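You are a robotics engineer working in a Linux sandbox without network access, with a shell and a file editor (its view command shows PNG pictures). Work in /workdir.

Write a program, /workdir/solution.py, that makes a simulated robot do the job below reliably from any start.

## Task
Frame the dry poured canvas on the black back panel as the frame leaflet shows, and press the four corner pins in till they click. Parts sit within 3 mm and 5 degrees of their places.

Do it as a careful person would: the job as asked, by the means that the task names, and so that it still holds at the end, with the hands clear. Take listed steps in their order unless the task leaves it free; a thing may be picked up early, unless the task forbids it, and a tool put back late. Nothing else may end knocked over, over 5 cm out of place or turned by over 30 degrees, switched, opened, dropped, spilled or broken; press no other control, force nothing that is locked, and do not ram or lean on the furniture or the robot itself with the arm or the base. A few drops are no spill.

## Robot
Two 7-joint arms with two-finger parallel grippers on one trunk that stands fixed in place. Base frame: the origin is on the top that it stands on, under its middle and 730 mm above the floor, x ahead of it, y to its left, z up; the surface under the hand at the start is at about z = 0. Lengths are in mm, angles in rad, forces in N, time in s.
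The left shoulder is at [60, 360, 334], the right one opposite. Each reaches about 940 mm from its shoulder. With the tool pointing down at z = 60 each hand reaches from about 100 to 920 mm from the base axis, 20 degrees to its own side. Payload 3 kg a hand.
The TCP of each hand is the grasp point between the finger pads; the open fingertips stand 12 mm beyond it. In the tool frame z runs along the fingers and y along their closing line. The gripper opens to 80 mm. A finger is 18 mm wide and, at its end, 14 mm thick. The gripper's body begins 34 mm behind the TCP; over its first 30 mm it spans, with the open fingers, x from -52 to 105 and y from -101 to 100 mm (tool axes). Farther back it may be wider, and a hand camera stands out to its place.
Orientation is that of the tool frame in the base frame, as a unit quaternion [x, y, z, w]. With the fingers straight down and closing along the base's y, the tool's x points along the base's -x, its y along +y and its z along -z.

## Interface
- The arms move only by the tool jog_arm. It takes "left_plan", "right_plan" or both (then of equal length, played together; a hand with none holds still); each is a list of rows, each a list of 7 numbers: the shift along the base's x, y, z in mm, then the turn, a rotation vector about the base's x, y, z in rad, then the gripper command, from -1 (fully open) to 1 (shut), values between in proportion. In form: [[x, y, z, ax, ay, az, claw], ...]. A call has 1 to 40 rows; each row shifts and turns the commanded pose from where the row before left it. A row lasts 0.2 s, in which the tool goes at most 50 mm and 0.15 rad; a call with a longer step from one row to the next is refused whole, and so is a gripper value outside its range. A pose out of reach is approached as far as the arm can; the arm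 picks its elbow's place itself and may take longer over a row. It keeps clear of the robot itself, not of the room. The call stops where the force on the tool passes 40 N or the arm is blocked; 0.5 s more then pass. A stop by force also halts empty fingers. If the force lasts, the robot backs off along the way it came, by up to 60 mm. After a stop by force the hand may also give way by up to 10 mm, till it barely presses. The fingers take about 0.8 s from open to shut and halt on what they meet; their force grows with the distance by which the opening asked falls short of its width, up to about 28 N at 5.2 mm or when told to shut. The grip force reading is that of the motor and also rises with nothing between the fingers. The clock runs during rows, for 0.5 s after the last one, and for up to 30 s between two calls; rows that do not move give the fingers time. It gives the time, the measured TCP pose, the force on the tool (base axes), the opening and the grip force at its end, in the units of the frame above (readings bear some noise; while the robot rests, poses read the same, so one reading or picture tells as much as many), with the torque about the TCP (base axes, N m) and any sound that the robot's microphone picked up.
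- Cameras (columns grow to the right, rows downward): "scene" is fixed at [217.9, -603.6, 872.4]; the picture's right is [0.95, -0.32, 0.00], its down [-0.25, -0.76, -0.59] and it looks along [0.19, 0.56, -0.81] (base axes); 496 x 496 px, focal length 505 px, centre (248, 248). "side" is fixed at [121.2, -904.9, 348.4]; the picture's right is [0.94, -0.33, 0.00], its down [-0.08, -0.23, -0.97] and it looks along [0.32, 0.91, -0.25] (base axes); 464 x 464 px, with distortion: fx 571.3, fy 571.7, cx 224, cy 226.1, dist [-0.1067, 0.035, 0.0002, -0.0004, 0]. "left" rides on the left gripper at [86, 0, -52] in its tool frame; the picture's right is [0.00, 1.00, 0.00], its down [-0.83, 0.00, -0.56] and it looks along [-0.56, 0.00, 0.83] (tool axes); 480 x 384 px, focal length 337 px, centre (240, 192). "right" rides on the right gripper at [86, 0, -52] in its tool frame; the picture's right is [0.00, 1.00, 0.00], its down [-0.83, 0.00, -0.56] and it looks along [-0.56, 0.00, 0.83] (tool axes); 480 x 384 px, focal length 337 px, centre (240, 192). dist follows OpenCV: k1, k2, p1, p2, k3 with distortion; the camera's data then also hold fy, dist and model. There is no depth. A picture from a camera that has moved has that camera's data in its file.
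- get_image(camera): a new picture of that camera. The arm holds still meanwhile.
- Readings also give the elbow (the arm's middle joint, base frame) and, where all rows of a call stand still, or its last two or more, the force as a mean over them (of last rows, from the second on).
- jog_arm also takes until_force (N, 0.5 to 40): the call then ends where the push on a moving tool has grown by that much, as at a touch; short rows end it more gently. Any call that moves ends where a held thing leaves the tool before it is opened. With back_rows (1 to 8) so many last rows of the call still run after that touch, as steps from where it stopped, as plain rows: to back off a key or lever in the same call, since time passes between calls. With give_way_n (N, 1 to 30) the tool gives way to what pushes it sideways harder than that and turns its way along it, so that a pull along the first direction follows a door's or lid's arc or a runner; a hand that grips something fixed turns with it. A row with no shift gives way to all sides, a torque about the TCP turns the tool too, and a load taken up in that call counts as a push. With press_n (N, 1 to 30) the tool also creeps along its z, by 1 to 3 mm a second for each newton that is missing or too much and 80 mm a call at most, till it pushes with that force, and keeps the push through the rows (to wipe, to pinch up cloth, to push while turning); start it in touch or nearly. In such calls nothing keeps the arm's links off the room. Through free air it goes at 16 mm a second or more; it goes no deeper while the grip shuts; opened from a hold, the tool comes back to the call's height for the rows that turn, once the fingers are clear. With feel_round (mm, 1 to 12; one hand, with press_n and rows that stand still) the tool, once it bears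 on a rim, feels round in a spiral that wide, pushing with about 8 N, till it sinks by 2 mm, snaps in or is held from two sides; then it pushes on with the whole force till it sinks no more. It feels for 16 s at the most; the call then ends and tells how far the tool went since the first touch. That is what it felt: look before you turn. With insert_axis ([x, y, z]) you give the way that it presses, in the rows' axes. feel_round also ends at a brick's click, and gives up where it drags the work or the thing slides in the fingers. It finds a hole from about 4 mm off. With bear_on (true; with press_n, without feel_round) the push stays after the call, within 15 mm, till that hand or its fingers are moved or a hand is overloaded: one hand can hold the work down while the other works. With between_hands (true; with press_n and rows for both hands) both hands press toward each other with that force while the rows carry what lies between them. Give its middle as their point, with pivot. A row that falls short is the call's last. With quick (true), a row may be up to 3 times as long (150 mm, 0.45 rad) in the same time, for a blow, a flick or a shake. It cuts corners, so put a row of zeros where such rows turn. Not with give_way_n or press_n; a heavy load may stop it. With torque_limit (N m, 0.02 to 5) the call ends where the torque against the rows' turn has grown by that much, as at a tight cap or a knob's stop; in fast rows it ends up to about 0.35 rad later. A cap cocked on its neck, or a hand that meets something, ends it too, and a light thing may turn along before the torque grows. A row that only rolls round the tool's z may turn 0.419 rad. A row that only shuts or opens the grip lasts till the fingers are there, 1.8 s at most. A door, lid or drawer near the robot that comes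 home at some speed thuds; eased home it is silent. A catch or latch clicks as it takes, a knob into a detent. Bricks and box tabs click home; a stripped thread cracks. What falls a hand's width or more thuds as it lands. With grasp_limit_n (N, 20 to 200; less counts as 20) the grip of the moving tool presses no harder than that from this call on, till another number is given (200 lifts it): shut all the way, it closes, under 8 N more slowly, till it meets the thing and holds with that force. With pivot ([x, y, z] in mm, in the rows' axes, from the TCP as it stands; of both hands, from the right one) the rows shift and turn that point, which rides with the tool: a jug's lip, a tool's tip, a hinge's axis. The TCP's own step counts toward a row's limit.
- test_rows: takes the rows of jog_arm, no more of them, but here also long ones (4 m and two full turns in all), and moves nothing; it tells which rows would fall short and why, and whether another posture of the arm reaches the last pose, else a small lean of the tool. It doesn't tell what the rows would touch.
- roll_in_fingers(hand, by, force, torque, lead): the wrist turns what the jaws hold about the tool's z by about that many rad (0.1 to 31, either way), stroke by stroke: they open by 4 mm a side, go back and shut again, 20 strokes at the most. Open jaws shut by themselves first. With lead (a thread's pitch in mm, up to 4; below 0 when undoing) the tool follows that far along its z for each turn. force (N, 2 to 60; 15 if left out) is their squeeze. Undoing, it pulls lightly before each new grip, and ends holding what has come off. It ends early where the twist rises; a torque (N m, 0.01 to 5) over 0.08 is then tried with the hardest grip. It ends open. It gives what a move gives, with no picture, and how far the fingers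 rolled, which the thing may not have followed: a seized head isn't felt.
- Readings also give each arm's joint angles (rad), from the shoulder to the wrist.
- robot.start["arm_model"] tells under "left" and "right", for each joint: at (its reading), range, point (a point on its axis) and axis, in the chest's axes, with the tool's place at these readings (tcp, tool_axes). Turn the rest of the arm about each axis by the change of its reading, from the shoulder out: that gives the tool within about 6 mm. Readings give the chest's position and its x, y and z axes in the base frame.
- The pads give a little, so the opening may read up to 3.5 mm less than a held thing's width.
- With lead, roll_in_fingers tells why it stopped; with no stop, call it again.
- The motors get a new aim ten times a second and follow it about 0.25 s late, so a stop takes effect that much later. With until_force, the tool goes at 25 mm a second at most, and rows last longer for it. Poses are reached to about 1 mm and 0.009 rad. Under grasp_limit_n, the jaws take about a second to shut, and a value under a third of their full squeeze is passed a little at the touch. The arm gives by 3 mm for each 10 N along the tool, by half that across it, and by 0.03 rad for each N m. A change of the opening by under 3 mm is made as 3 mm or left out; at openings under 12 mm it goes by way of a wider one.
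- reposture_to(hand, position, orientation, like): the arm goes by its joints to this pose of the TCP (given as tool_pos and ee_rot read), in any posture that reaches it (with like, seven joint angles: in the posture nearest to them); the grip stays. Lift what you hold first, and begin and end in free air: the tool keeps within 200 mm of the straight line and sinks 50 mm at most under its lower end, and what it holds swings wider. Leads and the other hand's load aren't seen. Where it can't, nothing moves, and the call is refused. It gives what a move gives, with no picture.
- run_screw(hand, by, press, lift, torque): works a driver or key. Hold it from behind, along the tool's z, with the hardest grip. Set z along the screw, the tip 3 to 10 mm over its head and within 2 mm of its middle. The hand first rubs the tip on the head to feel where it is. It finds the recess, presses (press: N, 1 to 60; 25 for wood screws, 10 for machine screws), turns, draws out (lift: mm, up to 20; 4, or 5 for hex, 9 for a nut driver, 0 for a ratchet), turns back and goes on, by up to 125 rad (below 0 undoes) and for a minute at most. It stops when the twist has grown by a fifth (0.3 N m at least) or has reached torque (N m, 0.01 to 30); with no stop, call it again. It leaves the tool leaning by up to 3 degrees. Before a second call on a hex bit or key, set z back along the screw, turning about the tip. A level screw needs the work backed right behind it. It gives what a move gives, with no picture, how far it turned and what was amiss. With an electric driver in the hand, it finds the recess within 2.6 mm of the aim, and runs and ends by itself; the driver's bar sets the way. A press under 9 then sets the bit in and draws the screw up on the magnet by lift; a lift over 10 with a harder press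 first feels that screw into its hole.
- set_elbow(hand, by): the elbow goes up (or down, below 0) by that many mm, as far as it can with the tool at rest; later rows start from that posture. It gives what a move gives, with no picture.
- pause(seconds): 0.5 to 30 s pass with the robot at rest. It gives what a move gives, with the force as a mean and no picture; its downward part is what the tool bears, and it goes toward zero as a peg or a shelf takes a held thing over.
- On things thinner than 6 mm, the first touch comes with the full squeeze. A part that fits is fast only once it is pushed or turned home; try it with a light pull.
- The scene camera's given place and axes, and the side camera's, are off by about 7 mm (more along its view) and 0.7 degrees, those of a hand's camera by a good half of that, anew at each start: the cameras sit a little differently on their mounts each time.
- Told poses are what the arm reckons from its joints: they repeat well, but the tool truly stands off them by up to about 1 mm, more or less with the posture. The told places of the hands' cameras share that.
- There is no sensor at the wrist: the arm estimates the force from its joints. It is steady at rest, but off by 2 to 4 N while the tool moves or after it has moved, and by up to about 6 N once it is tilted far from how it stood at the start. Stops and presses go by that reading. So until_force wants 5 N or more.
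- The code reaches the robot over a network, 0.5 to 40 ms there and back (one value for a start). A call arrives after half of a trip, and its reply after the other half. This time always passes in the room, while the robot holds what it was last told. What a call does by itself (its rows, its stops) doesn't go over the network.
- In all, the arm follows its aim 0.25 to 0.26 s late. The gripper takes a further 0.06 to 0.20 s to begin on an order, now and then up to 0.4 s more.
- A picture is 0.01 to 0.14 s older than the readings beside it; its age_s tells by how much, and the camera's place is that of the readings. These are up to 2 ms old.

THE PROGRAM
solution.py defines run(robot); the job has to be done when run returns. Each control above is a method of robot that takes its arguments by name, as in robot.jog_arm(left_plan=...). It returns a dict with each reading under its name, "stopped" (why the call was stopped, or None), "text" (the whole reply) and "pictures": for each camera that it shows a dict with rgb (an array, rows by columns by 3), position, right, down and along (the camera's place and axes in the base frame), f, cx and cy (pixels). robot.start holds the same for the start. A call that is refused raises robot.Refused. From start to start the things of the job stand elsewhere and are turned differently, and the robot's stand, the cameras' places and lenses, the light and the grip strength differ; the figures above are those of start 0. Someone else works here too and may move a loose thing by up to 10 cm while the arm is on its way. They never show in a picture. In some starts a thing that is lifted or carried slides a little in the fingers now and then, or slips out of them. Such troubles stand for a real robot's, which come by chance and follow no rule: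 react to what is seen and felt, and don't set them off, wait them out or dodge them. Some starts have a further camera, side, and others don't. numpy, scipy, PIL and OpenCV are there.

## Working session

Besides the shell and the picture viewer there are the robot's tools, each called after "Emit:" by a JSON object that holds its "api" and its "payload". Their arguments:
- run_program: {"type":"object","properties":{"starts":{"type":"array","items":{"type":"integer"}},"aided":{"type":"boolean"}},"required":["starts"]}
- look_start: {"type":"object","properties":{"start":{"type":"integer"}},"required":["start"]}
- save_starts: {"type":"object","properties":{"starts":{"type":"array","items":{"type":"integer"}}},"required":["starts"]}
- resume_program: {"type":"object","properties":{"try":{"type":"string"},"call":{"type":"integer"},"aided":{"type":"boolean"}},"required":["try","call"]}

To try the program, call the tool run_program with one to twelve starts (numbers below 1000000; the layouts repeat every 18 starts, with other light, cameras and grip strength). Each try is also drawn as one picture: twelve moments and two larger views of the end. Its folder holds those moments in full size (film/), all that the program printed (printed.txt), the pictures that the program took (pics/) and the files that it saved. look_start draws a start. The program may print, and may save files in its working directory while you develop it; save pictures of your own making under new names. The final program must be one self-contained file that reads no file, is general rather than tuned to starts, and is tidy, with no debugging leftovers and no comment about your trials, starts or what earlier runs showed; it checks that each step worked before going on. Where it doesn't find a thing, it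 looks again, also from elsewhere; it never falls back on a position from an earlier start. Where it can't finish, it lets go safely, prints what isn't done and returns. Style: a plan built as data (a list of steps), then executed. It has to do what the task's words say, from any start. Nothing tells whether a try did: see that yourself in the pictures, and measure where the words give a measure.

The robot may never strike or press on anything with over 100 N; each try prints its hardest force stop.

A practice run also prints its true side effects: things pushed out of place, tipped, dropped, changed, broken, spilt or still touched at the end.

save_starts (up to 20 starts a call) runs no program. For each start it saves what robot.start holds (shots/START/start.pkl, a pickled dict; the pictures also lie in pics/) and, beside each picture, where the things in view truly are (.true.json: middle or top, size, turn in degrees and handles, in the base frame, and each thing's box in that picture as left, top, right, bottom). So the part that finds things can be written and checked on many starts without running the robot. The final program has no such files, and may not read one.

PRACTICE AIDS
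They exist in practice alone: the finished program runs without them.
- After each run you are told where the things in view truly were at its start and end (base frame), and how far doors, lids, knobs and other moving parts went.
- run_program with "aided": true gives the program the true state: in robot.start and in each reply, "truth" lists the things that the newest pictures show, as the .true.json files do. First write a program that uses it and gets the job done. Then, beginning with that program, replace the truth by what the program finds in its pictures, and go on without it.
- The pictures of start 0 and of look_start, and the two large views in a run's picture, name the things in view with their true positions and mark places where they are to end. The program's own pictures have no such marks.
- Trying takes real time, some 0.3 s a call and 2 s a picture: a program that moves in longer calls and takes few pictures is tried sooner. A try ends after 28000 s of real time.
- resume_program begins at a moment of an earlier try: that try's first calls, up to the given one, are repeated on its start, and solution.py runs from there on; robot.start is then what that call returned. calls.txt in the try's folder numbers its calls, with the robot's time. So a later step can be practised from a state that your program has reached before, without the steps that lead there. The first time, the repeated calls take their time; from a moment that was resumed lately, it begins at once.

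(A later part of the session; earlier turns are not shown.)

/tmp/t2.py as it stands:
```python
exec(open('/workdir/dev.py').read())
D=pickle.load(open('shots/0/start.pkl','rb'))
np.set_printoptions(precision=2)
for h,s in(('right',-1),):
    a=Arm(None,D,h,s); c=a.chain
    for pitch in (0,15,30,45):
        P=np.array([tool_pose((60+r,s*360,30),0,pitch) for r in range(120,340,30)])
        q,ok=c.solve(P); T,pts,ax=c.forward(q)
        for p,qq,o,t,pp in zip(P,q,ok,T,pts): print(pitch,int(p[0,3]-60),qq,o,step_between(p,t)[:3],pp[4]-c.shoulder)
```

```bash
cd /workdir && cat src/e_arm.py src/f_room.py src/g_shop.py
```

```text
# ---------------------------------------------------------------------------------------------
# The arms.
# ---------------------------------------------------------------------------------------------

class Trouble(Exception):
    """Something did not go as planned."""


class Chain:
    """An arm's joints: where a posture puts them, and which upright posture gives a tool pose."""

    def __init__(self, model, chest):
        self.points, self.axes = np.array(model["point"]) + chest, unit(np.array(model["axis"]))
        self.at, self.sense = np.array(model["at"]), model["axis"][0][2]
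        self.low, self.high = np.array(model["range"]).T + [[0.09], [-0.09]]
        self.tool = pose(np.array(model["tool_axes"]).T, np.add(model["tcp"], chest))
        self.shoulder = self.points[0]

    def forward(self, angles):
        """The tool's poses, the joints' points and their axes for many postures."""
        R, place = np.tile(np.eye(3), (len(angles), 1, 1)), np.zeros((len(angles), 3))
        points, axes = [], []
        for point, axis, angle in zip(self.points, self.axes, (angles - self.at).T[..., None, None]):
            points.append(R @ point + place)
            axes.append(R @ axis)
            K = np.cross(np.eye(3), axis)
            R = R @ (np.eye(3) + np.sin(angle) * K + (1 - np.cos(angle)) * (K @ K))
            place = points[-1] - R @ point
        return poses_of(R, place) @ self.tool, np.stack(points, 1), np.stack(axes, 1)

    def upright_guesses(self, poses):
        away = poses[:, :3, 3] - 200 * poses[:, :3, 2] - self.shoulder
        angles = np.tile([0, 0.3, 0, 2.2, 0, 0.7, 0], (len(poses), 1))
        angles[:, 0] = self.sense * np.arctan2(away[:, 1], away[:, 0])
        middle = (self.low[6] + self.high[6]) / 2
        roll = angles[:, 0] - self.sense * tool_yaws(poses)
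        angles[:, 6] = middle + np.radians(wrapped(np.degrees(roll - middle)))
        return angles

    def solve(self, poses, like=None):
        """Postures for many tool poses, with the elbow up or like a given one, and which of them
        reach their pose."""
        angles = self.upright_guesses(poses) if like is None else np.tile(like, (len(poses), 1))
        first, keep = angles.copy(), np.array([0, 0, 25.0, 0, 0, 0, 0])
        for _ in range(24):
            tools, points, axes = self.forward(angles)
            spin = Rotation.from_matrix(poses[:, :3, :3] @ tools[:, :3, :3].transpose(0, 2, 1)).as_rotvec()
            error = np.c_[poses[:, :3, 3] - tools[:, :3, 3], 200 * spin]
            slopes = np.concatenate([np.cross(axes, tools[:, None, :3, 3] - points), 200 * axes], 2)
            excess = angles - np.clip(angles, self.low, self.high)
            bound = 1e6 * (excess != 0)
            normal = slopes @ slopes.transpose(0, 2, 1) + (bound + keep + 30)[:, None] * np.eye(7)
            pull = slopes @ error[..., None] - (bound * excess + keep * (angles - first))[..., None]
            step = np.linalg.solve(normal, pull)[..., 0]
            angles += step / np.maximum(abs(step).max(1, keepdims=True) / 0.35, 1)
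        plain = abs(angles - first)[:, [2, 4]] < np.c_[np.full(len(poses), 0.4), 0.7 + 2 * angles[:, 5].clip(0, 0.7)]
        return angles, plain.all(1) & (abs(error).max(1) < 0.7) & (abs(excess).max(1) < 0.01)


def poses_of(rotations, places):
    T = np.tile(np.eye(4), (len(rotations), 1, 1))
    T[:, :3, :3], T[:, :3, 3] = rotations, places
    return T


def tool_yaws(poses):
    """How far tool poses are turned about the vertical once their lean is taken out (rad)."""
    along = poses[:, :3, 2]
    lean = unit(np.cross(-UP, along)) * np.arccos(np.clip(-along[:, 2:], -1, 1))
    back = -Rotation.from_rotvec(-lean).apply(np.array(poses[:, :3, 0]))
    return np.arctan2(back[:, 1], back[:, 0])


def tool_pose(place, yaw=0.0, pitch=0.0):
    """At yaw 0 the camera is on the robot's side of the fingers; pitch leans the hand off it."""
    return shift(*place) @ turn("z", yaw) @ turn("y", pitch) @ DOWN


def looking_at(target, distance, yaw, pitch):
    """The tool pose that has the target in the middle of its camera's picture."""
    T = tool_pose(target, yaw, pitch)
    return T @ shift(*-CAMERA_PLACE - distance * turn("y", -CAMERA_LEAN)[:3, 2])


class Arm:
    """One arm with its gripper and camera. Aim is the pose it was last told to hold, goal the one it
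    last travelled to, and shunned are the goals at which something went wrong."""

    def __init__(self, robot, readings, name, side):
        self.robot, self.readings, self.name, self.side = robot, readings, name, side
        self.chain = Chain(readings["arm_model"][name], np.array(readings["chest position"]))
        self.rest = tool_pose((480, 400 * side, 600))
        self.lens, self.aim, self.gap = Lens(), self.T, FULL_OPENING
        self.load, self.hold = None, None
        self.goal, self.shunned = self.aim, []

    def reading(self, key):
        return np.array(self.readings[f"{self.name}_{key}"], float)

    @property
    def T(self):
        return pose(Rotation.from_quat(self.reading("ee_rot")).as_matrix(), self.reading("tool_pos"))

    @property
    def opening(self):
        return float(self.reading("gripper_width"))

    @property
    def boxes(self):
        """The room that the arm and its hand take up."""
        _, (points,), (axes,) = self.chain.forward(self.reading("joint angles")[None])
        shoulder, elbow, wrist = points[[1, 3, 4]]
        links = [beam(shoulder, elbow, 65), beam(elbow, wrist, 70), beam(*wrist + 55 * np.outer(BOTH, axes[5]), 58)]
        return links + placed(self.T, HAND_BOXES + finger_boxes(self.opening, self.opening))

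    @property
    def parked(self):
        return np.linalg.norm(step_between(self.aim, self.rest)) < 10

    def look(self):
        picture = self.robot.get_image(camera=self.name)["pictures"][self.name]
        return View(picture, self.lens, finger_blinds(self.T, self.opening))

    def move(self, *poses, speed=35, **options):
        return drive({self: poses}, speed, **options)

    def touch(self, goal, force, speed=2):
        """Moves towards the goal till something pushes back. Tells whether something did."""
        return self.move(goal, speed=speed, until_force=force)

    def set_gap(self, gap):
        self.gap = gap
        self.move(*[self.aim] * 3)

    def reaches(self, goal):
        """Whether the robot says that it has a posture for this pose."""
        text = self.robot.test_rows(**{f"{self.name}_plan": rows_through({self: [goal]}, 150, 0.6)[self]})["text"]
        return "fall short" not in text or "another posture" in text

    def swing(self, poses, angles):
        """Goes by its joints to the last of the poses, in the posture nearest to these angles, or
        else through all of them by rows."""
        place, rotation = poses[-1][:3, 3], Rotation.from_matrix(poses[-1][:3, :3])
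        try:
            reply = self.robot.reposture_to(hand=self.name, position=place.tolist(), like=angles.tolist(),
                                            orientation=rotation.as_quat().tolist())
        except self.robot.Refused:
            self.move(*poses, speed=15)
            return
        self.readings.update(reply)
        self.aim = self.T
        if reply["stopped"]:
            raise Trouble(f"the {self.name} arm stopped short ({reply['stopped']})")


MOST_ROWS = 40


def rows_through(paths, speed, spin=0.13):
    """Rows that take each arm through its poses, in step, at so many mm and rad a row."""
    rows, last = {arm: [] for arm in paths}, [arm.aim for arm in paths]
    for poses in zip(*paths.values()):
        steps = np.array([step_between(A, B) for A, B in zip(last, poses)])
        count = int((np.linalg.norm(steps.reshape(-1, 2, 3), axis=2) / (speed, spin)).max()) + 1
        for arm, step in zip(paths, steps):
            rows[arm] += [[*(step / count).tolist(), 1 - 2 * arm.gap / FULL_OPENING]] * count
        last = poses
    return rows


def drive(paths, speed, **options):
    """Takes one arm or both through their poses. Tells whether a touch that was asked for ended
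    the move; any other stop, or falling short, is trouble."""
    rows, first = rows_through(paths, speed, min(0.13, 0.01 * speed)), next(iter(paths))
    for k in range(0, len(rows[first]), MOST_ROWS):
        reply = first.robot.jog_arm(**{f"{arm.name}_plan": rows[arm][k:k + MOST_ROWS] for arm in paths}, **options)
        first.readings.update(reply)
        if reply["stopped"]:
            break
    misses = {arm: step_between(poses[-1], arm.T) for arm, poses in paths.items()}
    short = any(np.linalg.norm(miss[:3]) > 8 or np.linalg.norm(miss[3:]) > 0.08 for miss in misses.values())
    for arm, miss in misses.items():
        free = not options and np.linalg.norm(miss[:3]) < 1.5 and arm.gap > 0
        arm.aim = arm.T if reply["stopped"] or short else stepped(paths[arm][-1], 0.2 * free * miss)
    if reply["stopped"] and "until_force" in options:
        return True
    if reply["stopped"] or short and "press_n" not in options:
        raise Trouble(f"the {first.name} arm stopped short ({reply['stopped'] or 'out of reach'})")
    return False


# ---------------------------------------------------------------------------------------------
# Keeping clear of things.
# ---------------------------------------------------------------------------------------------

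class Relief:
    """The height of whatever stands on the table, on a grid of 1 mm."""

    CORNER, CELLS = np.array([-100, -750]), np.array([850, 1550])

    def __init__(self, boxes, under=None):
        self.heights = under.heights.copy() if under else np.zeros(self.CELLS, np.float32)
        self.wider = {0: self.heights}
        for B, half in boxes:
            reach = abs(B[:2, :3]) @ half
            (x0, y0), (x1, y1) = self.cells(B[:2, 3] - reach), self.cells(B[:2, 3] + reach) + 1
            x, y = np.ogrid[x0:x1, y0:y1]
            x, y = x + (self.CORNER[0] - B[0, 3]), y + (self.CORNER[1] - B[1, 3])
            top, bottom = np.inf, -np.inf
            for (a, b, c), h in zip(B[:3, :3].T, half):
                c = math.copysign(max(abs(c), 1e-6), c)
                middle = -(a * x + b * y) / c
                top, bottom = np.minimum(top, middle + h / abs(c)), np.maximum(bottom, middle - h / abs(c))
            window = self.heights[x0:x1, y0:y1]
            window[:] = np.maximum(window, np.where(top >= bottom, top + B[2, 3], 0))

    def cells(self, points):
        return np.clip(np.rint(points[..., :2] - self.CORNER), 0, self.CELLS - 1).astype(np.intp)

    def widened(self, margin):
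        """The heights with everything made wider by the margin (below 0: narrower)."""
        if margin not in self.wider:
            step = min(margin, 4)
            disc = np.hypot(*np.ogrid[-abs(step):abs(step) + 1, -abs(step):abs(step) + 1]) <= abs(step) + 0.3
            spread = cv2.dilate if margin > 0 else cv2.erode
            self.wider[margin] = spread(self.widened(margin - step), disc.astype(np.uint8))
        return self.wider[margin]

    def under(self, points, margin=0):
        return self.widened(margin)[tuple(np.moveaxis(self.cells(points), -1, 0))]

    def headroom(self, clouds, *margins):
        """How far each cloud of points stays above everything, widened by each of the margins."""
        cells = self.cells(clouds)
        cells = cells[..., 0] * self.CELLS[1] + cells[..., 1]
        return [(clouds[..., 2] - self.widened(margin).ravel()[cells]).min(-1) for margin in margins]


def clouds_at(poses, points):
    return points @ poses[:, :3, :3].transpose(0, 2, 1) + poses[:, None, :3, 3]


HAND_SKIN = skin(HAND_BOXES, 14)
OPEN_HAND_SKIN = np.concatenate([HAND_SKIN, skin(finger_boxes(0, FULL_OPENING), 12)])
UNDERSIDE = np.concatenate([[-UP], circle(8)[0], unit(circle(8)[0] - UP)])


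def link_clouds(chain, angles):
    """Points under the wrist and the forearm in many postures."""
    _, points, axes = chain.forward(angles)
    wrist, forearm, across = points[:, 4], points[:, 3] - points[:, 4], axes[:, 5]
    centres = [wrist + 60 * s * across for s in (-1, 0, 1)] + [wrist + k * forearm for k in (0.5, 0.8, 1)]
    centres += [wrist + 0.25 * forearm + 45 * s * across for s in BOTH]
    return (np.stack(centres, 1)[:, :, None] + 58 * UNDERSIDE).reshape(len(angles), -1, 3)


def tightness(relief, clouds, least, comfortable):
    """What it costs to be so near to things, given two (sideways, downward) margins in mm."""
    near, far = relief.headroom(clouds, least[0], comfortable[0])
    return np.where(near < least[1], np.inf, ramp(near, comfortable[1], least[1]) + ramp(far, least[1], -2))


def reach_cost(arm, poses, relief):
    """What it costs the arm to hold these poses; infinite where it cannot, or its links touch."""
    angles, reached = arm.chain.solve(poses)
    slack = np.minimum(angles - arm.chain.low, arm.chain.high - angles)[:, [3, 5, 6]].min(1)
    links, hand = link_clouds(arm.chain, angles), clouds_at(poses, HAND_SKIN[::3])
    own, other = arm.chain.shoulder[:2], arm.chain.shoulder[:2] * (1, -1)
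    off_columns = np.min([np.linalg.norm(cloud[..., :2] - column, axis=2).min(1)
                          for cloud, column in ((hand, own), (hand, other), (links, other))], 0)
    cost = ramp(slack, 0.15, 0) + ramp(off_columns, 125, 105) + tightness(relief, links, (4, 4), (20, 20))
    cost += 2 * ramp(angles[:, 3], 1.2, 0.5) + ramp(-arm.side * poses[:, 1, 3], 0, 500)
    cost += ramp(abs(angles[:, 5]), 0.3, 0.05)
    for T in arm.shunned:
        cost += 1.2 * (abs(poses - T)[:, :3, :3].max((1, 2)) < 0.3) * (abs(poses - T)[:, :2, 3].max(1) < 30)
    return np.where(reached & (off_columns > 105), cost, np.inf)


LIFTS = np.array([(0, 0), (25, 0), (50, 0), (80, 0), (80, 40), (120, 0), (120, 60), (170, 0), (170, 70),
                  (230, 0), (230, 80), (300, 0), (300, 100)])


def lifted(arm, T):
    """A pose raised by each of the lifts, and moved out from the shoulder by some of them."""
    outward = unit((T[:3, 3] - arm.chain.shoulder) * (1, 1, 0))
    return np.array([shift(*up * UP + out * outward) @ T for up, out in LIFTS])


def route(arm, goal, relief):
    """The way to a goal: the pose to rise to, and the swings from there to above the goal, each as
    the poses that it passes and the posture that it ends in."""
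    points = OPEN_HAND_SKIN
    if arm.load:
        points = np.concatenate([points, apply(arm.hold, arm.load.shape.skin)])
    starts, ends = lifted(arm, arm.aim), lifted(arm, goal)
    firsts, can_start = arm.chain.solve(starts, arm.reading("joint angles"))
    lasts, can_end = arm.chain.solve(ends)
    firsts[0], can_start[0] = arm.reading("joint angles"), True
    for poses, possible in ((starts, can_start), (ends, can_end)):
        room = np.minimum(*relief.headroom(clouds_at(poses, points), 1, 12))
        possible &= room >= min(20, room[possible].max(initial=-np.inf))
    options = []
    for i, k in sorted(itertools.product(np.flatnonzero(can_start), np.flatnonzero(can_end)), key=lambda pair: LIFTS[list(pair)].sum()):
        postures = np.linspace(firsts[i], lasts[k], 4 + int(abs(lasts[k] - firsts[i]).max() / 0.08))
        tools = arm.chain.forward(postures)[0]
        room = min(relief.headroom(cloud, 12)[0].min() for cloud in (clouds_at(tools, points), link_clouds(arm.chain, postures)))
        options.append((room, starts[i], ends[k], postures, tools))
        if room >= 18:
            break
    if not options or max(option[0] for option in options) < 0:
        raise Trouble(f"the {arm.name} arm has no clear way")
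    _, start, end, postures, tools = max(options, key=lambda option: option[0])
    stops = np.linspace(0, len(postures) - 1, 2 + int(abs(postures[-1] - postures[0])[:6].max() / 0.9)).astype(int)
    tools[-1] = end
    return start, [(tools[i + 1:k + 1], postures[k]) for i, k in zip(stops, stops[1:])]


# ---------------------------------------------------------------------------------------------
# The workshop: the arms, what is known of the bench, and looking about.
# ---------------------------------------------------------------------------------------------

class Shop:
    def __init__(self, robot):
        self.robot, self.readings = robot, dict(robot.start)
        self.arms = [Arm(robot, self.readings, name, side) for name, side in (("right", -1), ("left", 1))]
        self.right, self.left = self.arms
        self.bench, self.scenery, self.parts, self.lost = None, [], [], []
        self.ground = Relief([box((0, 750), (-750, 800), (0, 120)), box((480, 750), (-750, 800), (0, 270))])

    def furnish(self, leaflet_boxes):
        """Builds the relief of all that stays where it is."""
        columns = [b for arm in self.arms for b in placed(shift(*arm.chain.shoulder[:2]), COLUMN)]
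        self.scenery = placed(self.bench, FIXTURES + PEG_BOXES) + leaflet_boxes + columns + MAST
        self.ground = Relief(self.scenery + placed(self.bench, LAUNDRY + WALLS))

    def boxes(self, *but):
        """The boxes of the parts that no hand holds, but for some."""
        skipped = [*but, *(arm.load for arm in self.arms)]
        return [b for part in self.parts if part not in skipped for b in part.boxes]

    def relief(self, *but):
        return Relief(self.boxes(*but), self.ground)

    def other(self, arm):
        return self.left if arm is self.right else self.right

    def room_for(self, arm):
        """The relief that an arm has to keep clear of, with the other one if that is at work."""
        return Relief([] if self.other(arm).parked else self.other(arm).boxes, self.relief())

    def go(self, arm, goal):
        self.make_way(arm)
        self.travel(arm, goal)

    def make_way(self, arm):
        if not self.other(arm).load:
            self.park(self.other(arm))

    def travel(self, arm, goal):
        arm.goal, speed = goal, 15 if arm.load else 35
        start, swings = route(arm, goal, self.room_for(arm))
        arm.move(start, speed=speed)
        for poses, angles in swings:
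            arm.swing(poses, angles)
        arm.move(goal, speed=speed)

    def within_reach(self, arm, goal):
        """Whether a hand can be taken to a pose, the other one being out of the way."""
        self.make_way(arm)
        return arm.reaches(goal)

    def park(self, arm):
        if not arm.parked:
            self.travel(arm, arm.rest)

    def look(self, arm, T):
        self.go(arm, T)
        return arm.look()

    def nearer_arm(self, place):
        return min(self.arms, key=lambda arm: np.linalg.norm(place - arm.chain.shoulder))

    def arm_at_work(self):
        return max(self.arms, key=lambda arm: math.dist(arm.aim[:3, 3], arm.rest[:3, 3]))

    def forget(self, part):
        self.parts.remove(part)
        self.lost.append(part)

    def free_seats(self, shape):
        taken = [part.place for part in self.parts if part.shape is shape and part.seated]
        return [S for S in self.bench @ np.array(SEATS[shape]) if all(math.dist(S[:3, 3], p) > 20 for p in taken)]

    def seats_before(self, shape):
        """The boxes that the parts will fill which go in before this shape."""
        return [placed(self.bench @ S, earlier.boxes) for earlier in list(SEATS)[:list(SEATS).index(shape)] for S in SEATS[earlier]]

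    def missing(self, shapes):
        return sum(len(SEATS[shape]) for shape in shapes) - sum(part.shape in shapes for part in self.parts)

    def sight_parts(self, views, levels=(0,)):
        """Adds whatever the views show of the parts that are missing."""
        for lookalikes, level in itertools.product(LOOKALIKES, levels):
            shapes = [shape for shape in lookalikes if self.missing([shape])]
            if shapes:
                boxes = self.scenery + placed(self.bench, LAUNDRY) + self.boxes()
                found = sighted(shapes, self.missing(shapes), views, self.bench, boxes, self.relief(), self.parts, level)
                for score, part in found:
                    if score > SURE and self.missing([part.shape]):
                        self.parts.append(part)


SURE = 0.55
LOOKALIKES = [[CANVAS], [LOWER_RAIL, UPPER_RAIL], [SPACER], [PIN]]
OVERVIEWS = [(330, 20), (330, -160), (330, 180), (440, 0)]
PANEL_VIEWS = [(50, 20), (0, -5), (0, 34), (-100, 10)]


def survey(shop):
    """Finds the panel, the leaflet and the loose parts, and how the hands' cameras are mounted."""
    for x, y in OVERVIEWS:
        overview = shop.look(shop.right, looking_at((x, y, 0), 440, 0, CAMERA_LEAN))
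        shop.bench = find_panel(overview)
        if shop.bench is not None:
            break
    else:
        raise Trouble("the back panel is not in sight")
    shop.furnish(placed(shop.bench, BEYOND_BOARD))
    of_panel, of_leaflet, of_board = [], [], [overview]
    for arm in shop.arms:
        middle = apply(shop.bench, (0, 0, PANEL_TOP))
        of_panel += [shop.look(arm, looking_at(middle, 240, yaw * arm.side, pitch)) for yaw, pitch in PANEL_VIEWS]
        of_leaflet.append(shop.look(arm, tool_pose(apply(shop.bench, (40, 70 * arm.side, 320)))))
        of_board += [shop.look(arm, looking_at(apply(shop.bench, (0, y * arm.side, 0)), 345, -90 * arm.side, 34))
                     for y in (100, 230, 355)]
    bench, agreement = calibrate(of_panel, shop.bench)
    if agreement < 0.4:
        raise Trouble("the pictures of the back panel do not agree")
    shop.bench = fit(BOARD, bench, of_board, (0, 0, 0, 0, 0, 1), placed(bench, PANEL.boxes))[1]
    leaflet = find_leaflet(of_leaflet, shop.bench)
    shop.furnish(placed(shop.bench, BEYOND_BOARD) if leaflet is None else placed(leaflet, LEAFLET.boxes))
    shop.sight_parts(of_board + of_leaflet)
```

```bash
cd /workdir && cat src/h_grips.py src/k_job.py exp/rec.py exp/t2.py
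```

```text
# ---------------------------------------------------------------------------------------------
# Choosing how to take a part and how to set it down. Costs are about 1 for each thing that is
# awkward, and infinite for what cannot be done.
# ---------------------------------------------------------------------------------------------

DIRECT, BY_THE_TABLE, BY_THE_OTHER_HAND = 0.0, 4.0, 8.0
LEAST_GAP, RELEASE_GAP = 2.5, 3.5


class Grips:
    """Ways to take a shape, as tool poses in its frame. Each row is a pose, the point that it
    grips, a cost, the detour that the part then makes to its seat, and by how many degrees the
    fingers may come askew."""

    def __init__(self, shape, rows):
        rows = [row for row in rows if not inside(apply(inverse(row[0]), shape.skin), HAND_BOXES, 3).any()]
        self.square, self.detours = np.array([row[0] for row in rows]), np.array([row[3] for row in rows])
        ways = [(shift(*point) @ turn("x", skew) @ shift(*-point) @ G, k, cost + abs(skew) / 12, abs(skew) > 10)
                for k, (G, point, cost, _, most) in enumerate(rows) for skew in range(-most, most + 1, 10)]
        self.poses, self.rows, self.costs, self.crooked = map(np.array, zip(*ways))
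        self.widths = widths_across(shape, self.poses)


def widths_across(shape, grips):
    """How far the fingers must be open to come to these poses on a shape."""
    x, y, z = np.moveaxis(clouds_at(np.linalg.inv(grips), shape.skin), -1, 0)
    return 2 * (abs(y) * ((abs(x) < 11) & (z < FINGERTIP))).max(1)


def tips_at(frame, lean, depth):
    """The tool pose that leans in a frame with z up, with the fingers' lowest corner so deep."""
    corner = np.array([-9 * np.sign(lean), 0, FINGERTIP])
    return frame @ shift(z=-depth) @ turn("y", lean) @ DOWN @ shift(*-corner)


def in_own_view(points):
    """Which points of the tool's frame the hand's camera sees."""
    x, _, z = apply(turn("y", CAMERA_LEAN), points - CAMERA_PLACE).T
    return abs(x) < 0.53 * z


def bar_grips(shape, offsets, depths):
    """Across a bar, from above or from a side."""
    rows, length = [], shape.size[0]
    for roll, offset in itertools.product((0, 90, -90), sorted({s * x for x in offsets for s in BOTH})):
        points = apply(turn("x", -roll), shape.skin)
        section = points[abs(points[:, 0] - offset) < 9]
        low, high = section.min(0), section.max(0)
        top = turn("x", roll) @ shift(offset, (low[1] + high[1]) / 2, high[2])
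        for depth, flip, lean in itertools.product(depths, (0, 180), (-20, -10, 0, 15, 30, 40)):
            G = tips_at(top @ turn("z", flip) @ shift(5 * np.sign(lean)), lean, depth)
            ends = apply(inverse(G), [(s * length / 2, 0, 0) for s in BOTH])
            cost = (lean / 35) ** 2 + (2.5 * offset / length) ** 2 + 0.7 * (not in_own_view(ends).any())
            detour = DIRECT
            if roll:
                leaves_room = offset * G[0, 0] > 0.22 * length and lean <= 0
                detour = BY_THE_OTHER_HAND + BY_THE_TABLE * (not leaves_room)
            rows.append((G, apply(top, (0, 0, -depth / 2)), cost + 0.5 * (depth < 12) + (depth < 6), detour, 20))
    return Grips(shape, rows)


LYING = turn("y", 83)


def pin_grips():
    """Round the head, round the shaft, or across the head's faces with the fingertips just short
    of the shaft. At a lean of 0 the fingers come from the pin's side, at 90 from beyond its head."""
    rows, head = [], 20 * UP
    for lean, flip in itertools.product((-55, -45, -35, -20, 0, 12, 24, 32, 39, 45, 52, 60, 70, 80, 90), (0, 180)):
        frame = shift(*head) @ turn("y", 90 + lean) @ turn("z", flip)
        for x, z in ((0, 6.5), (0, 9), (-3.7, 7.9), (3.7, 7.9), (-5, 9), (5, 9)):
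            cost = 0.1 * abs(x) + 0.15 * (z - 6.5)
            rows.append((frame @ shift(-x, 0, -z), head, cost, DIRECT if lean > 20 and not flip else BY_THE_TABLE, 20))
    for lean, flip, along in itertools.product((-15, 0, 15, 30, 45), (0, 180), (5, -3)):
        G = tips_at(shift(z=along) @ inverse(LYING) @ turn("z", flip), lean, 3.2 + along / 8)
        rows.append((G, along * UP, 1.0, BY_THE_TABLE, 30))
    for lean, flip, aside in itertools.product(range(-48, 49, 12), (90, -90), (-5, 0, 5)):
        frame = shift(*head) @ turn("z", lean) @ turn("y", 90) @ turn("z", flip)
        rows.append((frame @ shift(aside, 0, -FINGERTIP - 3.6), head, 1.2 + abs(aside) / 8 + abs(lean) / 48, BY_THE_TABLE, 10))
    return Grips(PIN, rows)


GRIPS = {SPACER: bar_grips(SPACER, (0, 20, 37, 62), (13, 8)), PIN: pin_grips(),
         LOWER_RAIL: bar_grips(LOWER_RAIL, (0, 24, 42, 60), (5, 7, 14)),
         UPPER_RAIL: bar_grips(UPPER_RAIL, (0, 24, 42, 60), (5, 7, 14))}

# How far above its seat a part first meets something, and from how far above it may be let go.
FIRST_MEETS = {SPACER: 9.0, LOWER_RAIL: 9.0, UPPER_RAIL: 19.0, PIN: 40.0}
MOST_DROP = {SPACER: 3.0, LOWER_RAIL: 6.5, UPPER_RAIL: 6.5, PIN: 26.0}


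def alike(shape, poses):
    """The poses, and all others in which a shape fills the same room."""
    spins = np.array([turn("z", a) for a in range(0, 360, 15 if shape is PIN else 90 if shape is CANVAS else 180)])
    return (np.array(poses)[:, None] @ spins).reshape(-1, 4, 4)


def ways_in(shape, seats):
    """The poses in which a part may be brought to the seats. A rail leans outwards about its
    underside, so that it is on its pegs before the inner finger comes down to the canvas."""
    if shape in (LOWER_RAIL, UPPER_RAIL):
        seats = [S @ shift(z=-17) @ turn("x", lean) @ shift(z=17) for S in seats for lean in (3.5, 7, 11)]
    return alike(shape, seats)


def finger_clouds(poses, widths, gap):
    points = skin(finger_boxes(0, 2 * gap), 5)
    sides = np.repeat(BOTH, len(points) // 2)[:, None] * [0, 0.5, 0]
    return clouds_at(poses, points + np.reshape(widths, (-1, 1, 1)) * sides)


def summed(costs, *stages):
    """Adds to the costs what each stage gives for the indices of the cases that are still open."""
    costs = np.array(costs, float)
    for stage in stages:
        hopeful = np.flatnonzero(np.isfinite(costs))
        for k in range(0, len(hopeful), 400):
            costs[hopeful[k:k + 400]] += stage(hopeful[k:k + 400])
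    return costs


def lean_costs(poses):
    return np.where(poses[:, 2, 2] < -0.25, 0.5 * (1 + poses[:, 2, 2]), np.inf)


def hand_costs(arms, poses, relief, costs=0.0):
    """Adds what it costs each arm to bring its hand to these poses, the fingers aside."""
    costs = summed(costs + lean_costs(poses),
                   lambda k: tightness(relief, clouds_at(poses[k], HAND_SKIN), (2, 1.5), (10, 10)))
    return np.array([summed(costs, lambda k: reach_cost(arm, poses[k], relief)) for arm in arms])


def pick_costs(arms, poses, widths, relief):
    """What it costs each arm to put its fingers round a part at these tool poses."""
    def fingers(k):
        near, far = relief.headroom(finger_clouds(poses[k], widths[k], LEAST_GAP), 1, 4)
        return np.where(near < 0.7, np.inf, 0.7 * ramp(near, 2, 0.7) + ramp(far, 0.7, -2))

    return hand_costs(arms, poses, relief, summed(lean_costs(poses), fingers))


def landings(arms, shape, grips, targets, relief, most_drop):
    """For each arm, grip and target pose of a part, the cost of letting it go there; and for each
    grip and target, how far above the target the hand has to stay."""
    poses = (targets[None] @ grips[:, None]).reshape(-1, 4, 4)
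    widths = np.repeat(widths_across(shape, grips), len(targets))

    def needed(k):
        return np.maximum(0.7 - relief.headroom(finger_clouds(poses[k], widths[k], RELEASE_GAP), 1)[0],
                          4 - relief.headroom(clouds_at(poses[k], HAND_SKIN), 3)[0]).clip(0)

    drops = summed(np.where(np.isfinite(lean_costs(poses)), 0, np.inf), needed)
    poses[:, 2, 3] += np.minimum(drops, most_drop)
    costs = hand_costs(arms, poses, relief, np.where(drops > most_drop, np.inf, (drops / most_drop) ** 2))
    return costs.reshape(len(arms), len(grips), -1), drops.reshape(len(grips), -1)


Pick = collections.namedtuple("Pick", "cost part arm grip square width detour")


def best_picks(arms, part, seats, relief):
    """Different ways to take a part that is to go to one of the seats, cheapest first."""
    grips, spins = GRIPS[part.shape], np.eye(4)[None]
    if part.shape is PIN:
        spins = alike(PIN, spins) if part.T[2, 2] > 0.9 else np.array([turn("z", a) for a in (0, -10, 10)])
    poses = (spins[:, None] @ grips.poses).reshape(-1, 4, 4)
    rows, widths, crooked, own_costs = (np.tile(a, len(spins)) for a in (grips.rows, grips.widths, grips.crooked, grips.costs))
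    costs = pick_costs(arms, part.T @ poses, widths, relief) + own_costs
    onward = np.tile(np.maximum(grips.detours, BY_THE_TABLE), (len(arms), 1))
    direct = [row for row in np.unique(rows[np.isfinite(costs.min(0)) & ~crooked]) if grips.detours[row] == DIRECT]
    if direct and len(seats):
        seating, _ = landings(arms, part.shape, grips.square[direct], ways_in(part.shape, seats), relief, MOST_DROP[part.shape])
        onward[:, direct] = np.minimum(seating.min(2), BY_THE_TABLE)
    detours = np.maximum(onward[:, rows], BY_THE_TABLE * crooked)
    costs += detours
    picks, hands = [], clouds_at(poses, np.array([(0, 0, -150), (100, 0, -60)]))
    while len(picks) < 12 and np.isfinite(costs.min()):
        a, k = np.unravel_index(costs.argmin(), costs.shape)
        square = spins[k // len(grips.rows)] @ grips.square[rows[k]]
        picks.append(Pick(costs[a, k], part, arms[a], poses[k], square, widths[k], detours[a, k]))
        costs[a, abs(hands - hands[k]).max((1, 2)) < 30] = np.inf
    return picks


# ---------------------------------------------------------------------------------------------
# The job.
# ---------------------------------------------------------------------------------------------

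SEATED = 3.2
SPARE_TRIES = 8


def picks_of(shop, part, to_seat):
    return best_picks(shop.arms, part, shop.free_seats(part.shape) if to_seat else [], shop.relief(part))


def move(shop, part, to_seat):
    """Takes a part to a free seat if that is wanted and can be done, or else to a better place."""
    reached = (pick for pick in picks_of(shop, part, to_seat) if shop.within_reach(pick.arm, part.T @ pick.grip))
    pick = next(reached, None)
    if pick is None:
        raise Trouble(f"there is no way to take a {part.shape.name}")
    take(shop, pick)
    landing = None
    if to_seat and pick.detour < BY_THE_TABLE:
        landing = best_landing(shop, pick.arm, ways_in(part.shape, shop.free_seats(part.shape)), MOST_DROP[part.shape])
    if landing:
        seat(shop, pick.arm, landing[0])
    elif pick.detour >= BY_THE_OTHER_HAND and hand_over(shop, pick.arm):
        lay_down(shop, shop.other(pick.arm))
    else:
        lay_down(shop, pick.arm)


def on_panel(shop, part):
    return inside(apply(part.T, part.shape.skin), [box((-100, 100), (-100, 100), (PANEL_TOP, 200), shop.bench)]).any()


def in_hole(shop, pin):
    return pin.T[2, 2] > 0.97 and any(math.dist(S[:2, 3], pin.place[:2]) < 4 for S in shop.free_seats(PIN))


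def next_part(shop, shape):
    """The part to deal with next, and the arm for it. What lies on the panel comes first."""
    loose = [part for part in shop.parts if not part.seated]
    for part in loose:
        if part.shape is shape and (misfit(shop, part) < 12 or shape is PIN and in_hole(shop, part)):
            return part, shop.arm_at_work()
    parts = [part for part in loose if on_panel(shop, part)] or [part for part in loose if part.shape is shape]
    if not parts:
        raise Trouble(f"a {shape.name} is nowhere to be seen")
    picks = [pick for part in parts if part.shape in GRIPS for pick in picks_of(shop, part, part.shape is shape)[:1]]
    if picks:
        pick = min(picks, key=lambda pick: pick.cost)
        return pick.part, pick.arm
    return parts[0], shop.nearer_arm(parts[0].place)


def advance(shop, shape):
    """Looks at one part, and does what brings the parts of this shape nearer to their seats."""
    if shop.missing([shape]):
        search(shop, shape)
    part, arm = next_part(shop, shape)
    if part.shape is PIN is shape and in_hole(shop, part):
        return press_pin(shop, part)
    inspect(shop, arm, part)
    if part.shape is shape and misfit(shop, part) < SEATED:
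        part.T, part.seated = shift(*part.place[:2], nearest_seat(shop, part)[2, 3]) @ turn("z", heading(part.T[:3, 0])), True
    elif part.shape is CANVAS:
        lay_canvas(shop, part)
    else:
        move(shop, part, part.shape is shape)


def recover(shop):
    """Brings the hands, empty, up out of whatever went wrong."""
    shop.arm_at_work().shunned.append(shop.arm_at_work().goal)
    for arm in shop.arms:
        arm.aim = arm.T
        if arm.load and arm.opening < 1.5:
            arm.load.T = arm.T @ arm.hold
            shop.forget(arm.load)
            arm.load = None
        if arm.load:
            arm.move(shift(z=20) @ arm.aim, speed=6)
            lay_down(shop, arm)
        elif arm.T[2, 3] < 120:
            arm.set_gap(min(max(arm.gap, arm.opening + 2 * RELEASE_GAP), FULL_OPENING))
            arm.move(hover_over(shop, arm.aim, 20), speed=8)


def persist(shop, action, done, tries):
    """Repeats an action till something is done, and recovers from each trouble on the way."""
    troubled = False
    for _ in range(tries):
        try:
            if troubled:
                recover(shop)
            troubled = False
            if done():
                return
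            action()
        except Trouble as trouble:
            print(f"Trying again: {trouble}.")
            troubled = True
    if troubled or not done():
        raise Trouble("it was tried too often")


def assemble(shop, shape):
    persist(shop, lambda: advance(shop, shape), lambda: not shop.free_seats(shape), 4 * len(SEATS[shape]) + SPARE_TRIES)


def clear_hands(shop):
    for arm in shop.arms:
        shop.park(arm)


Step = collections.namedtuple("Step", "words action arguments")

PLAN = [
    Step("find the back panel and the parts", survey, ()),
    Step("set the two spacers on their pegs", assemble, (SPACER,)),
    Step("lay the canvas on the spacers", assemble, (CANVAS,)),
    Step("set the two lower rails on their pegs", assemble, (LOWER_RAIL,)),
    Step("set the two upper rails across them", assemble, (UPPER_RAIL,)),
    Step("press the four corner pins in", assemble, (PIN,)),
    Step("take the hands clear", clear_hands, ()),
]


def run(robot):
    shop = Shop(robot)
    for number, step in enumerate(PLAN):
        try:
            step.action(shop, *step.arguments)
        except Trouble as trouble:
            print(f"Giving up: {trouble}. Not done: {'; '.join(step.words for step in PLAN[number:])}.")
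            return
    print("The canvas is framed.")


import pickle, time, traceback, sys
class Rec:
    """dev only: logs every call, keeps every picture"""
    def __init__(s, robot):
        s.r=robot; s.start=robot.start; s.Refused=robot.Refused; s.st=dict(robot.start); s.views=[]; s.n=0; s.troubles=0; s.hp=None; s.log=open('log.txt','w'); s.t0=time.time()
        global REC; REC=s
    def p(s,*a): print(f'[{s.n}]',*a,file=s.log,flush=True)
    def who(s):
        f=sys._getframe(2); names=[]
        while f and f.f_code.co_name not in('run','real_run'):
            if f.f_code.co_name not in('drive','move','<listcomp>','<lambda>','<genexpr>','<dictcomp>','g','act','persist','assemble','advance','go','travel','look'): names.append(f.f_code.co_name)
            f=f.f_back
        return '/'.join(names[::-1])
    def __getattr__(s,name):
        def call(**k):
            s.n+=1; who=s.who()
            if time.time()-s.t0>globals().get('BUDGET',1500): raise Exception('dev: out of time')
            try: r=getattr(s.r,name)(**k)
            except s.Refused as e: s.n-=1; s.p(name,who,'REFUSED',e,np.round(k.get('position',0)),np.round(k.get('like',0),2)); raise
            if name=='get_image':
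                h=k['camera']; pic=dict(r['pictures'][h]); pic['rgb']=np.asarray(pic['rgb'],np.uint8)
                s.views.append(dict(tag=who,n=s.n,hand=h,pic=pic,state={a:b for a,b in s.st.items() if a not in('text','pictures','truth','arm_model')},truth=r.get('truth')))
                s.p('picture',len(s.views)-1,who,h)
            elif name=='test_rows': s.p('test',who,r['text'][:300].replace('\n',' '))
            else:
                s.st.update(r); hs=[h for h in('left','right') if h+'_plan' in k or k.get('hand')==h]
                snd=['# HEARD '+str(r['heard'])] if 'heard' in r else []
                hp=r.get('hardest press of base, trunk or arm so far')
                if hp!=s.hp: snd.append('# HARDEST %s'%hp); s.hp=hp
                f=lambda v,d=1:' '.join(f'{x:.{d}f}' for x in v)
                s.p(name[:3],who,{a:b for a,b in k.items() if a in('until_force','press_n','feel_round')} or '','t=%.0f'%r['t'],*[f"{h[0].upper()}{len(k.get(h+'_plan',[]))} p({f(r[h+'_tool_pos'])}) F({f(r[h+'_contact_force'])}) w{r[h+'_gripper_width']} q({f(r[h+'_joint angles'],1)}) e({f(r[h+'_elbow'],0)})" for h in hs],*snd,r['stopped'] or '')
            return r
        return call
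    def save(s,**k): pickle.dump(dict(views=s.views,start=s.start,**k),open('out.pkl','wb'))
def note(*a): REC.p('#',*a)
np.set_printoptions(precision=1,suppress=True,linewidth=200)
import functools
def truth_of(part_shape,place):
    N={'spacer':'canvas spacer','lower rail':'lower frame rail','upper rail':'upper frame rail','pin':'corner pin','canvas':'dry poured canvas'}
    tr=[t for t in (REC.views[-1]['truth'] or []) if t['name']==N.get(part_shape.name)]
    if not tr: return ''
    t=min(tr,key=lambda t:math.dist(t['centre'],place)); return 'true-est %s tilt %s'%(np.array(t['centre'])-place,t.get('tilt'))
def deg(T): return untwist(T)*[1,1,1,57.3,57.3,57.3]
def wrap(name,after=None,before=None):
    f=globals()[name]
    def g(*a,**k):
        if before: before(*a,**k)
        r=f(*a,**k)
        if after: after(r,sys._getframe(1).f_code.co_name,*a,**k)
        return r
    globals()[name]=g
def _fit(r,who,shape,T,*a,**k):
    if who in('last_look','look_at_load','lay_canvas','watch'): note(who,shape.name,'%.2f'%r[0],deg(inverse(T)@r[1]),truth_of(shape,r[1][:3,3]))
wrap('fit',_fit)
def _bf(r,who,g,*a,**k):
    if who=='watch': note(who,r[2].name,'%.2f'%r[0],deg(inverse(g[len(g)//2][1])@r[1]),truth_of(r[2],r[1][:3,3]),'est tilt %.1f'%angle_between(r[1][:3,2],UP))
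def _low(r,who,arm,target,drop): note('LOWERED',r,'drop %.1f'%drop,deg(inverse(target)@arm.T@arm.hold))
wrap('lower_bar',_low); wrap('lower_pin',_low)
wrap('best_fit',_bf)
def _settled(r,who,g,*a):
    if who=='inspect': note('inspect',g[0][0].name,'%.2f'%r[0],deg(inverse(g[0][1])@r[1].T),truth_of(g[0][0],r[1].place),'at',apply(inverse(SHOP.bench),r[1].place),'misfit %.1f'%misfit(SHOP,r[1]))
wrap('settled',_settled)
def _sighted(r,who,*a):
    for s,p in r: note('sighted',p.shape.name,'%.2f'%s,apply(inverse(SHOP.bench),p.place),'up %.2f'%p.T[2,2],'level',a[-1])
wrap('sighted',_sighted)
def desc(p):
    G=p.square; skew=math.degrees(np.linalg.norm(step_between(G,p.grip)[3:]))
    if p.part.shape is PIN: d='l%d%s'%(round(math.degrees(math.asin(-G[2,2]))),'' if G[2,0]<1e-6 else 'f')+('E' if abs(G[2,1])>.5 else 's' if apply(G,(0,0,8))[2]<12 else '')
    else: d='o%d/p%d'%(apply(G,(0,0,12))[0],round(math.degrees(math.asin(G[0,2]))))
    return '%s %s %s%.1f(%s k%d d%.1f)'%(p.part.shape.name,apply(inverse(SHOP.bench),p.part.place),p.arm.name[0].upper(),p.cost,d,round(skew),p.detour)
wrap('take',before=lambda shop,pick:note('PICK',desc(pick)))
wrap('best_landing',lambda r,who,*a:r or note('NO LANDING'))
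STATES={}
def keep(shop,*a):
    STATES[REC.n]=dict(bench=shop.bench,scenery=shop.scenery,parts=[(p.shape.name,p.T,p.seated) for p in shop.parts],lost=[(p.shape.name,p.T) for p in shop.lost],lens=[(a.lens.error,a.lens.board_tints) for a in shop.arms],gaps=[a.gap for a in shop.arms],model=shop.readings['arm_model'],step=STEP)
    pickle.dump(STATES,open('states.pkl','wb')); note('STATE',*[x.name for x in a],'cpu %.0f real %.0f'%(time.process_time(),time.time()-REC.t0))
wrap('advance',before=keep)
_print=print
def print(*a,**k):
    if 'file' in k: return _print(*a,**k)
    note('SAYS',*a); REC.troubles+=1
    if REC.troubles>globals().get('TROUBLES',5): raise Exception('dev: too many troubles')
    if not a[0].startswith('Trying'): _print(*a)
_Shop=Shop
RESUME=globals().get('RESUME')
def Shop(robot):
    global SHOP
    if RESUME:
        s=RESUME; robot.start=dict(robot.start,arm_model=s['model']); robot.start.setdefault('chest position',[0,0,333.9])
    SHOP=shop=_Shop(robot)
    if RESUME:
        S={x.name:x for x in SEATS}; shop.bench=s['bench']; shop.scenery=s['scenery']; shop.ground=Relief(shop.scenery+placed(shop.bench,LAUNDRY+WALLS))
        for k,T,seated in s['parts']: shop.parts.append(Part(S[k],T)); shop.parts[-1].seated=seated
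        shop.lost=[Part(S[k],T) for k,T in s['lost']]
        for a,l,g in zip(shop.arms,s['lens'],s['gaps']): a.lens.error,a.lens.board_tints=l; a.gap=g
    return shop
def _step(k,st):
    def act(shop,*a):
        global STEP; STEP=k
        if RESUME and k<RESUME['step'] or k>globals().get('LAST',99): return
        st.action(shop,*a)
    return st._replace(action=act)
PLAN=[_step(k,st) for k,st in enumerate(PLAN)]
real_run=run
def run(robot):
    R=Rec(robot)
    try: real_run(R)
    except Exception as e: _print(e if str(e).startswith('dev:') else traceback.format_exc()[-900:])
    note('END cpu %.0f real %.0f'%(time.process_time(),time.time()-REC.t0)); R.save()
```

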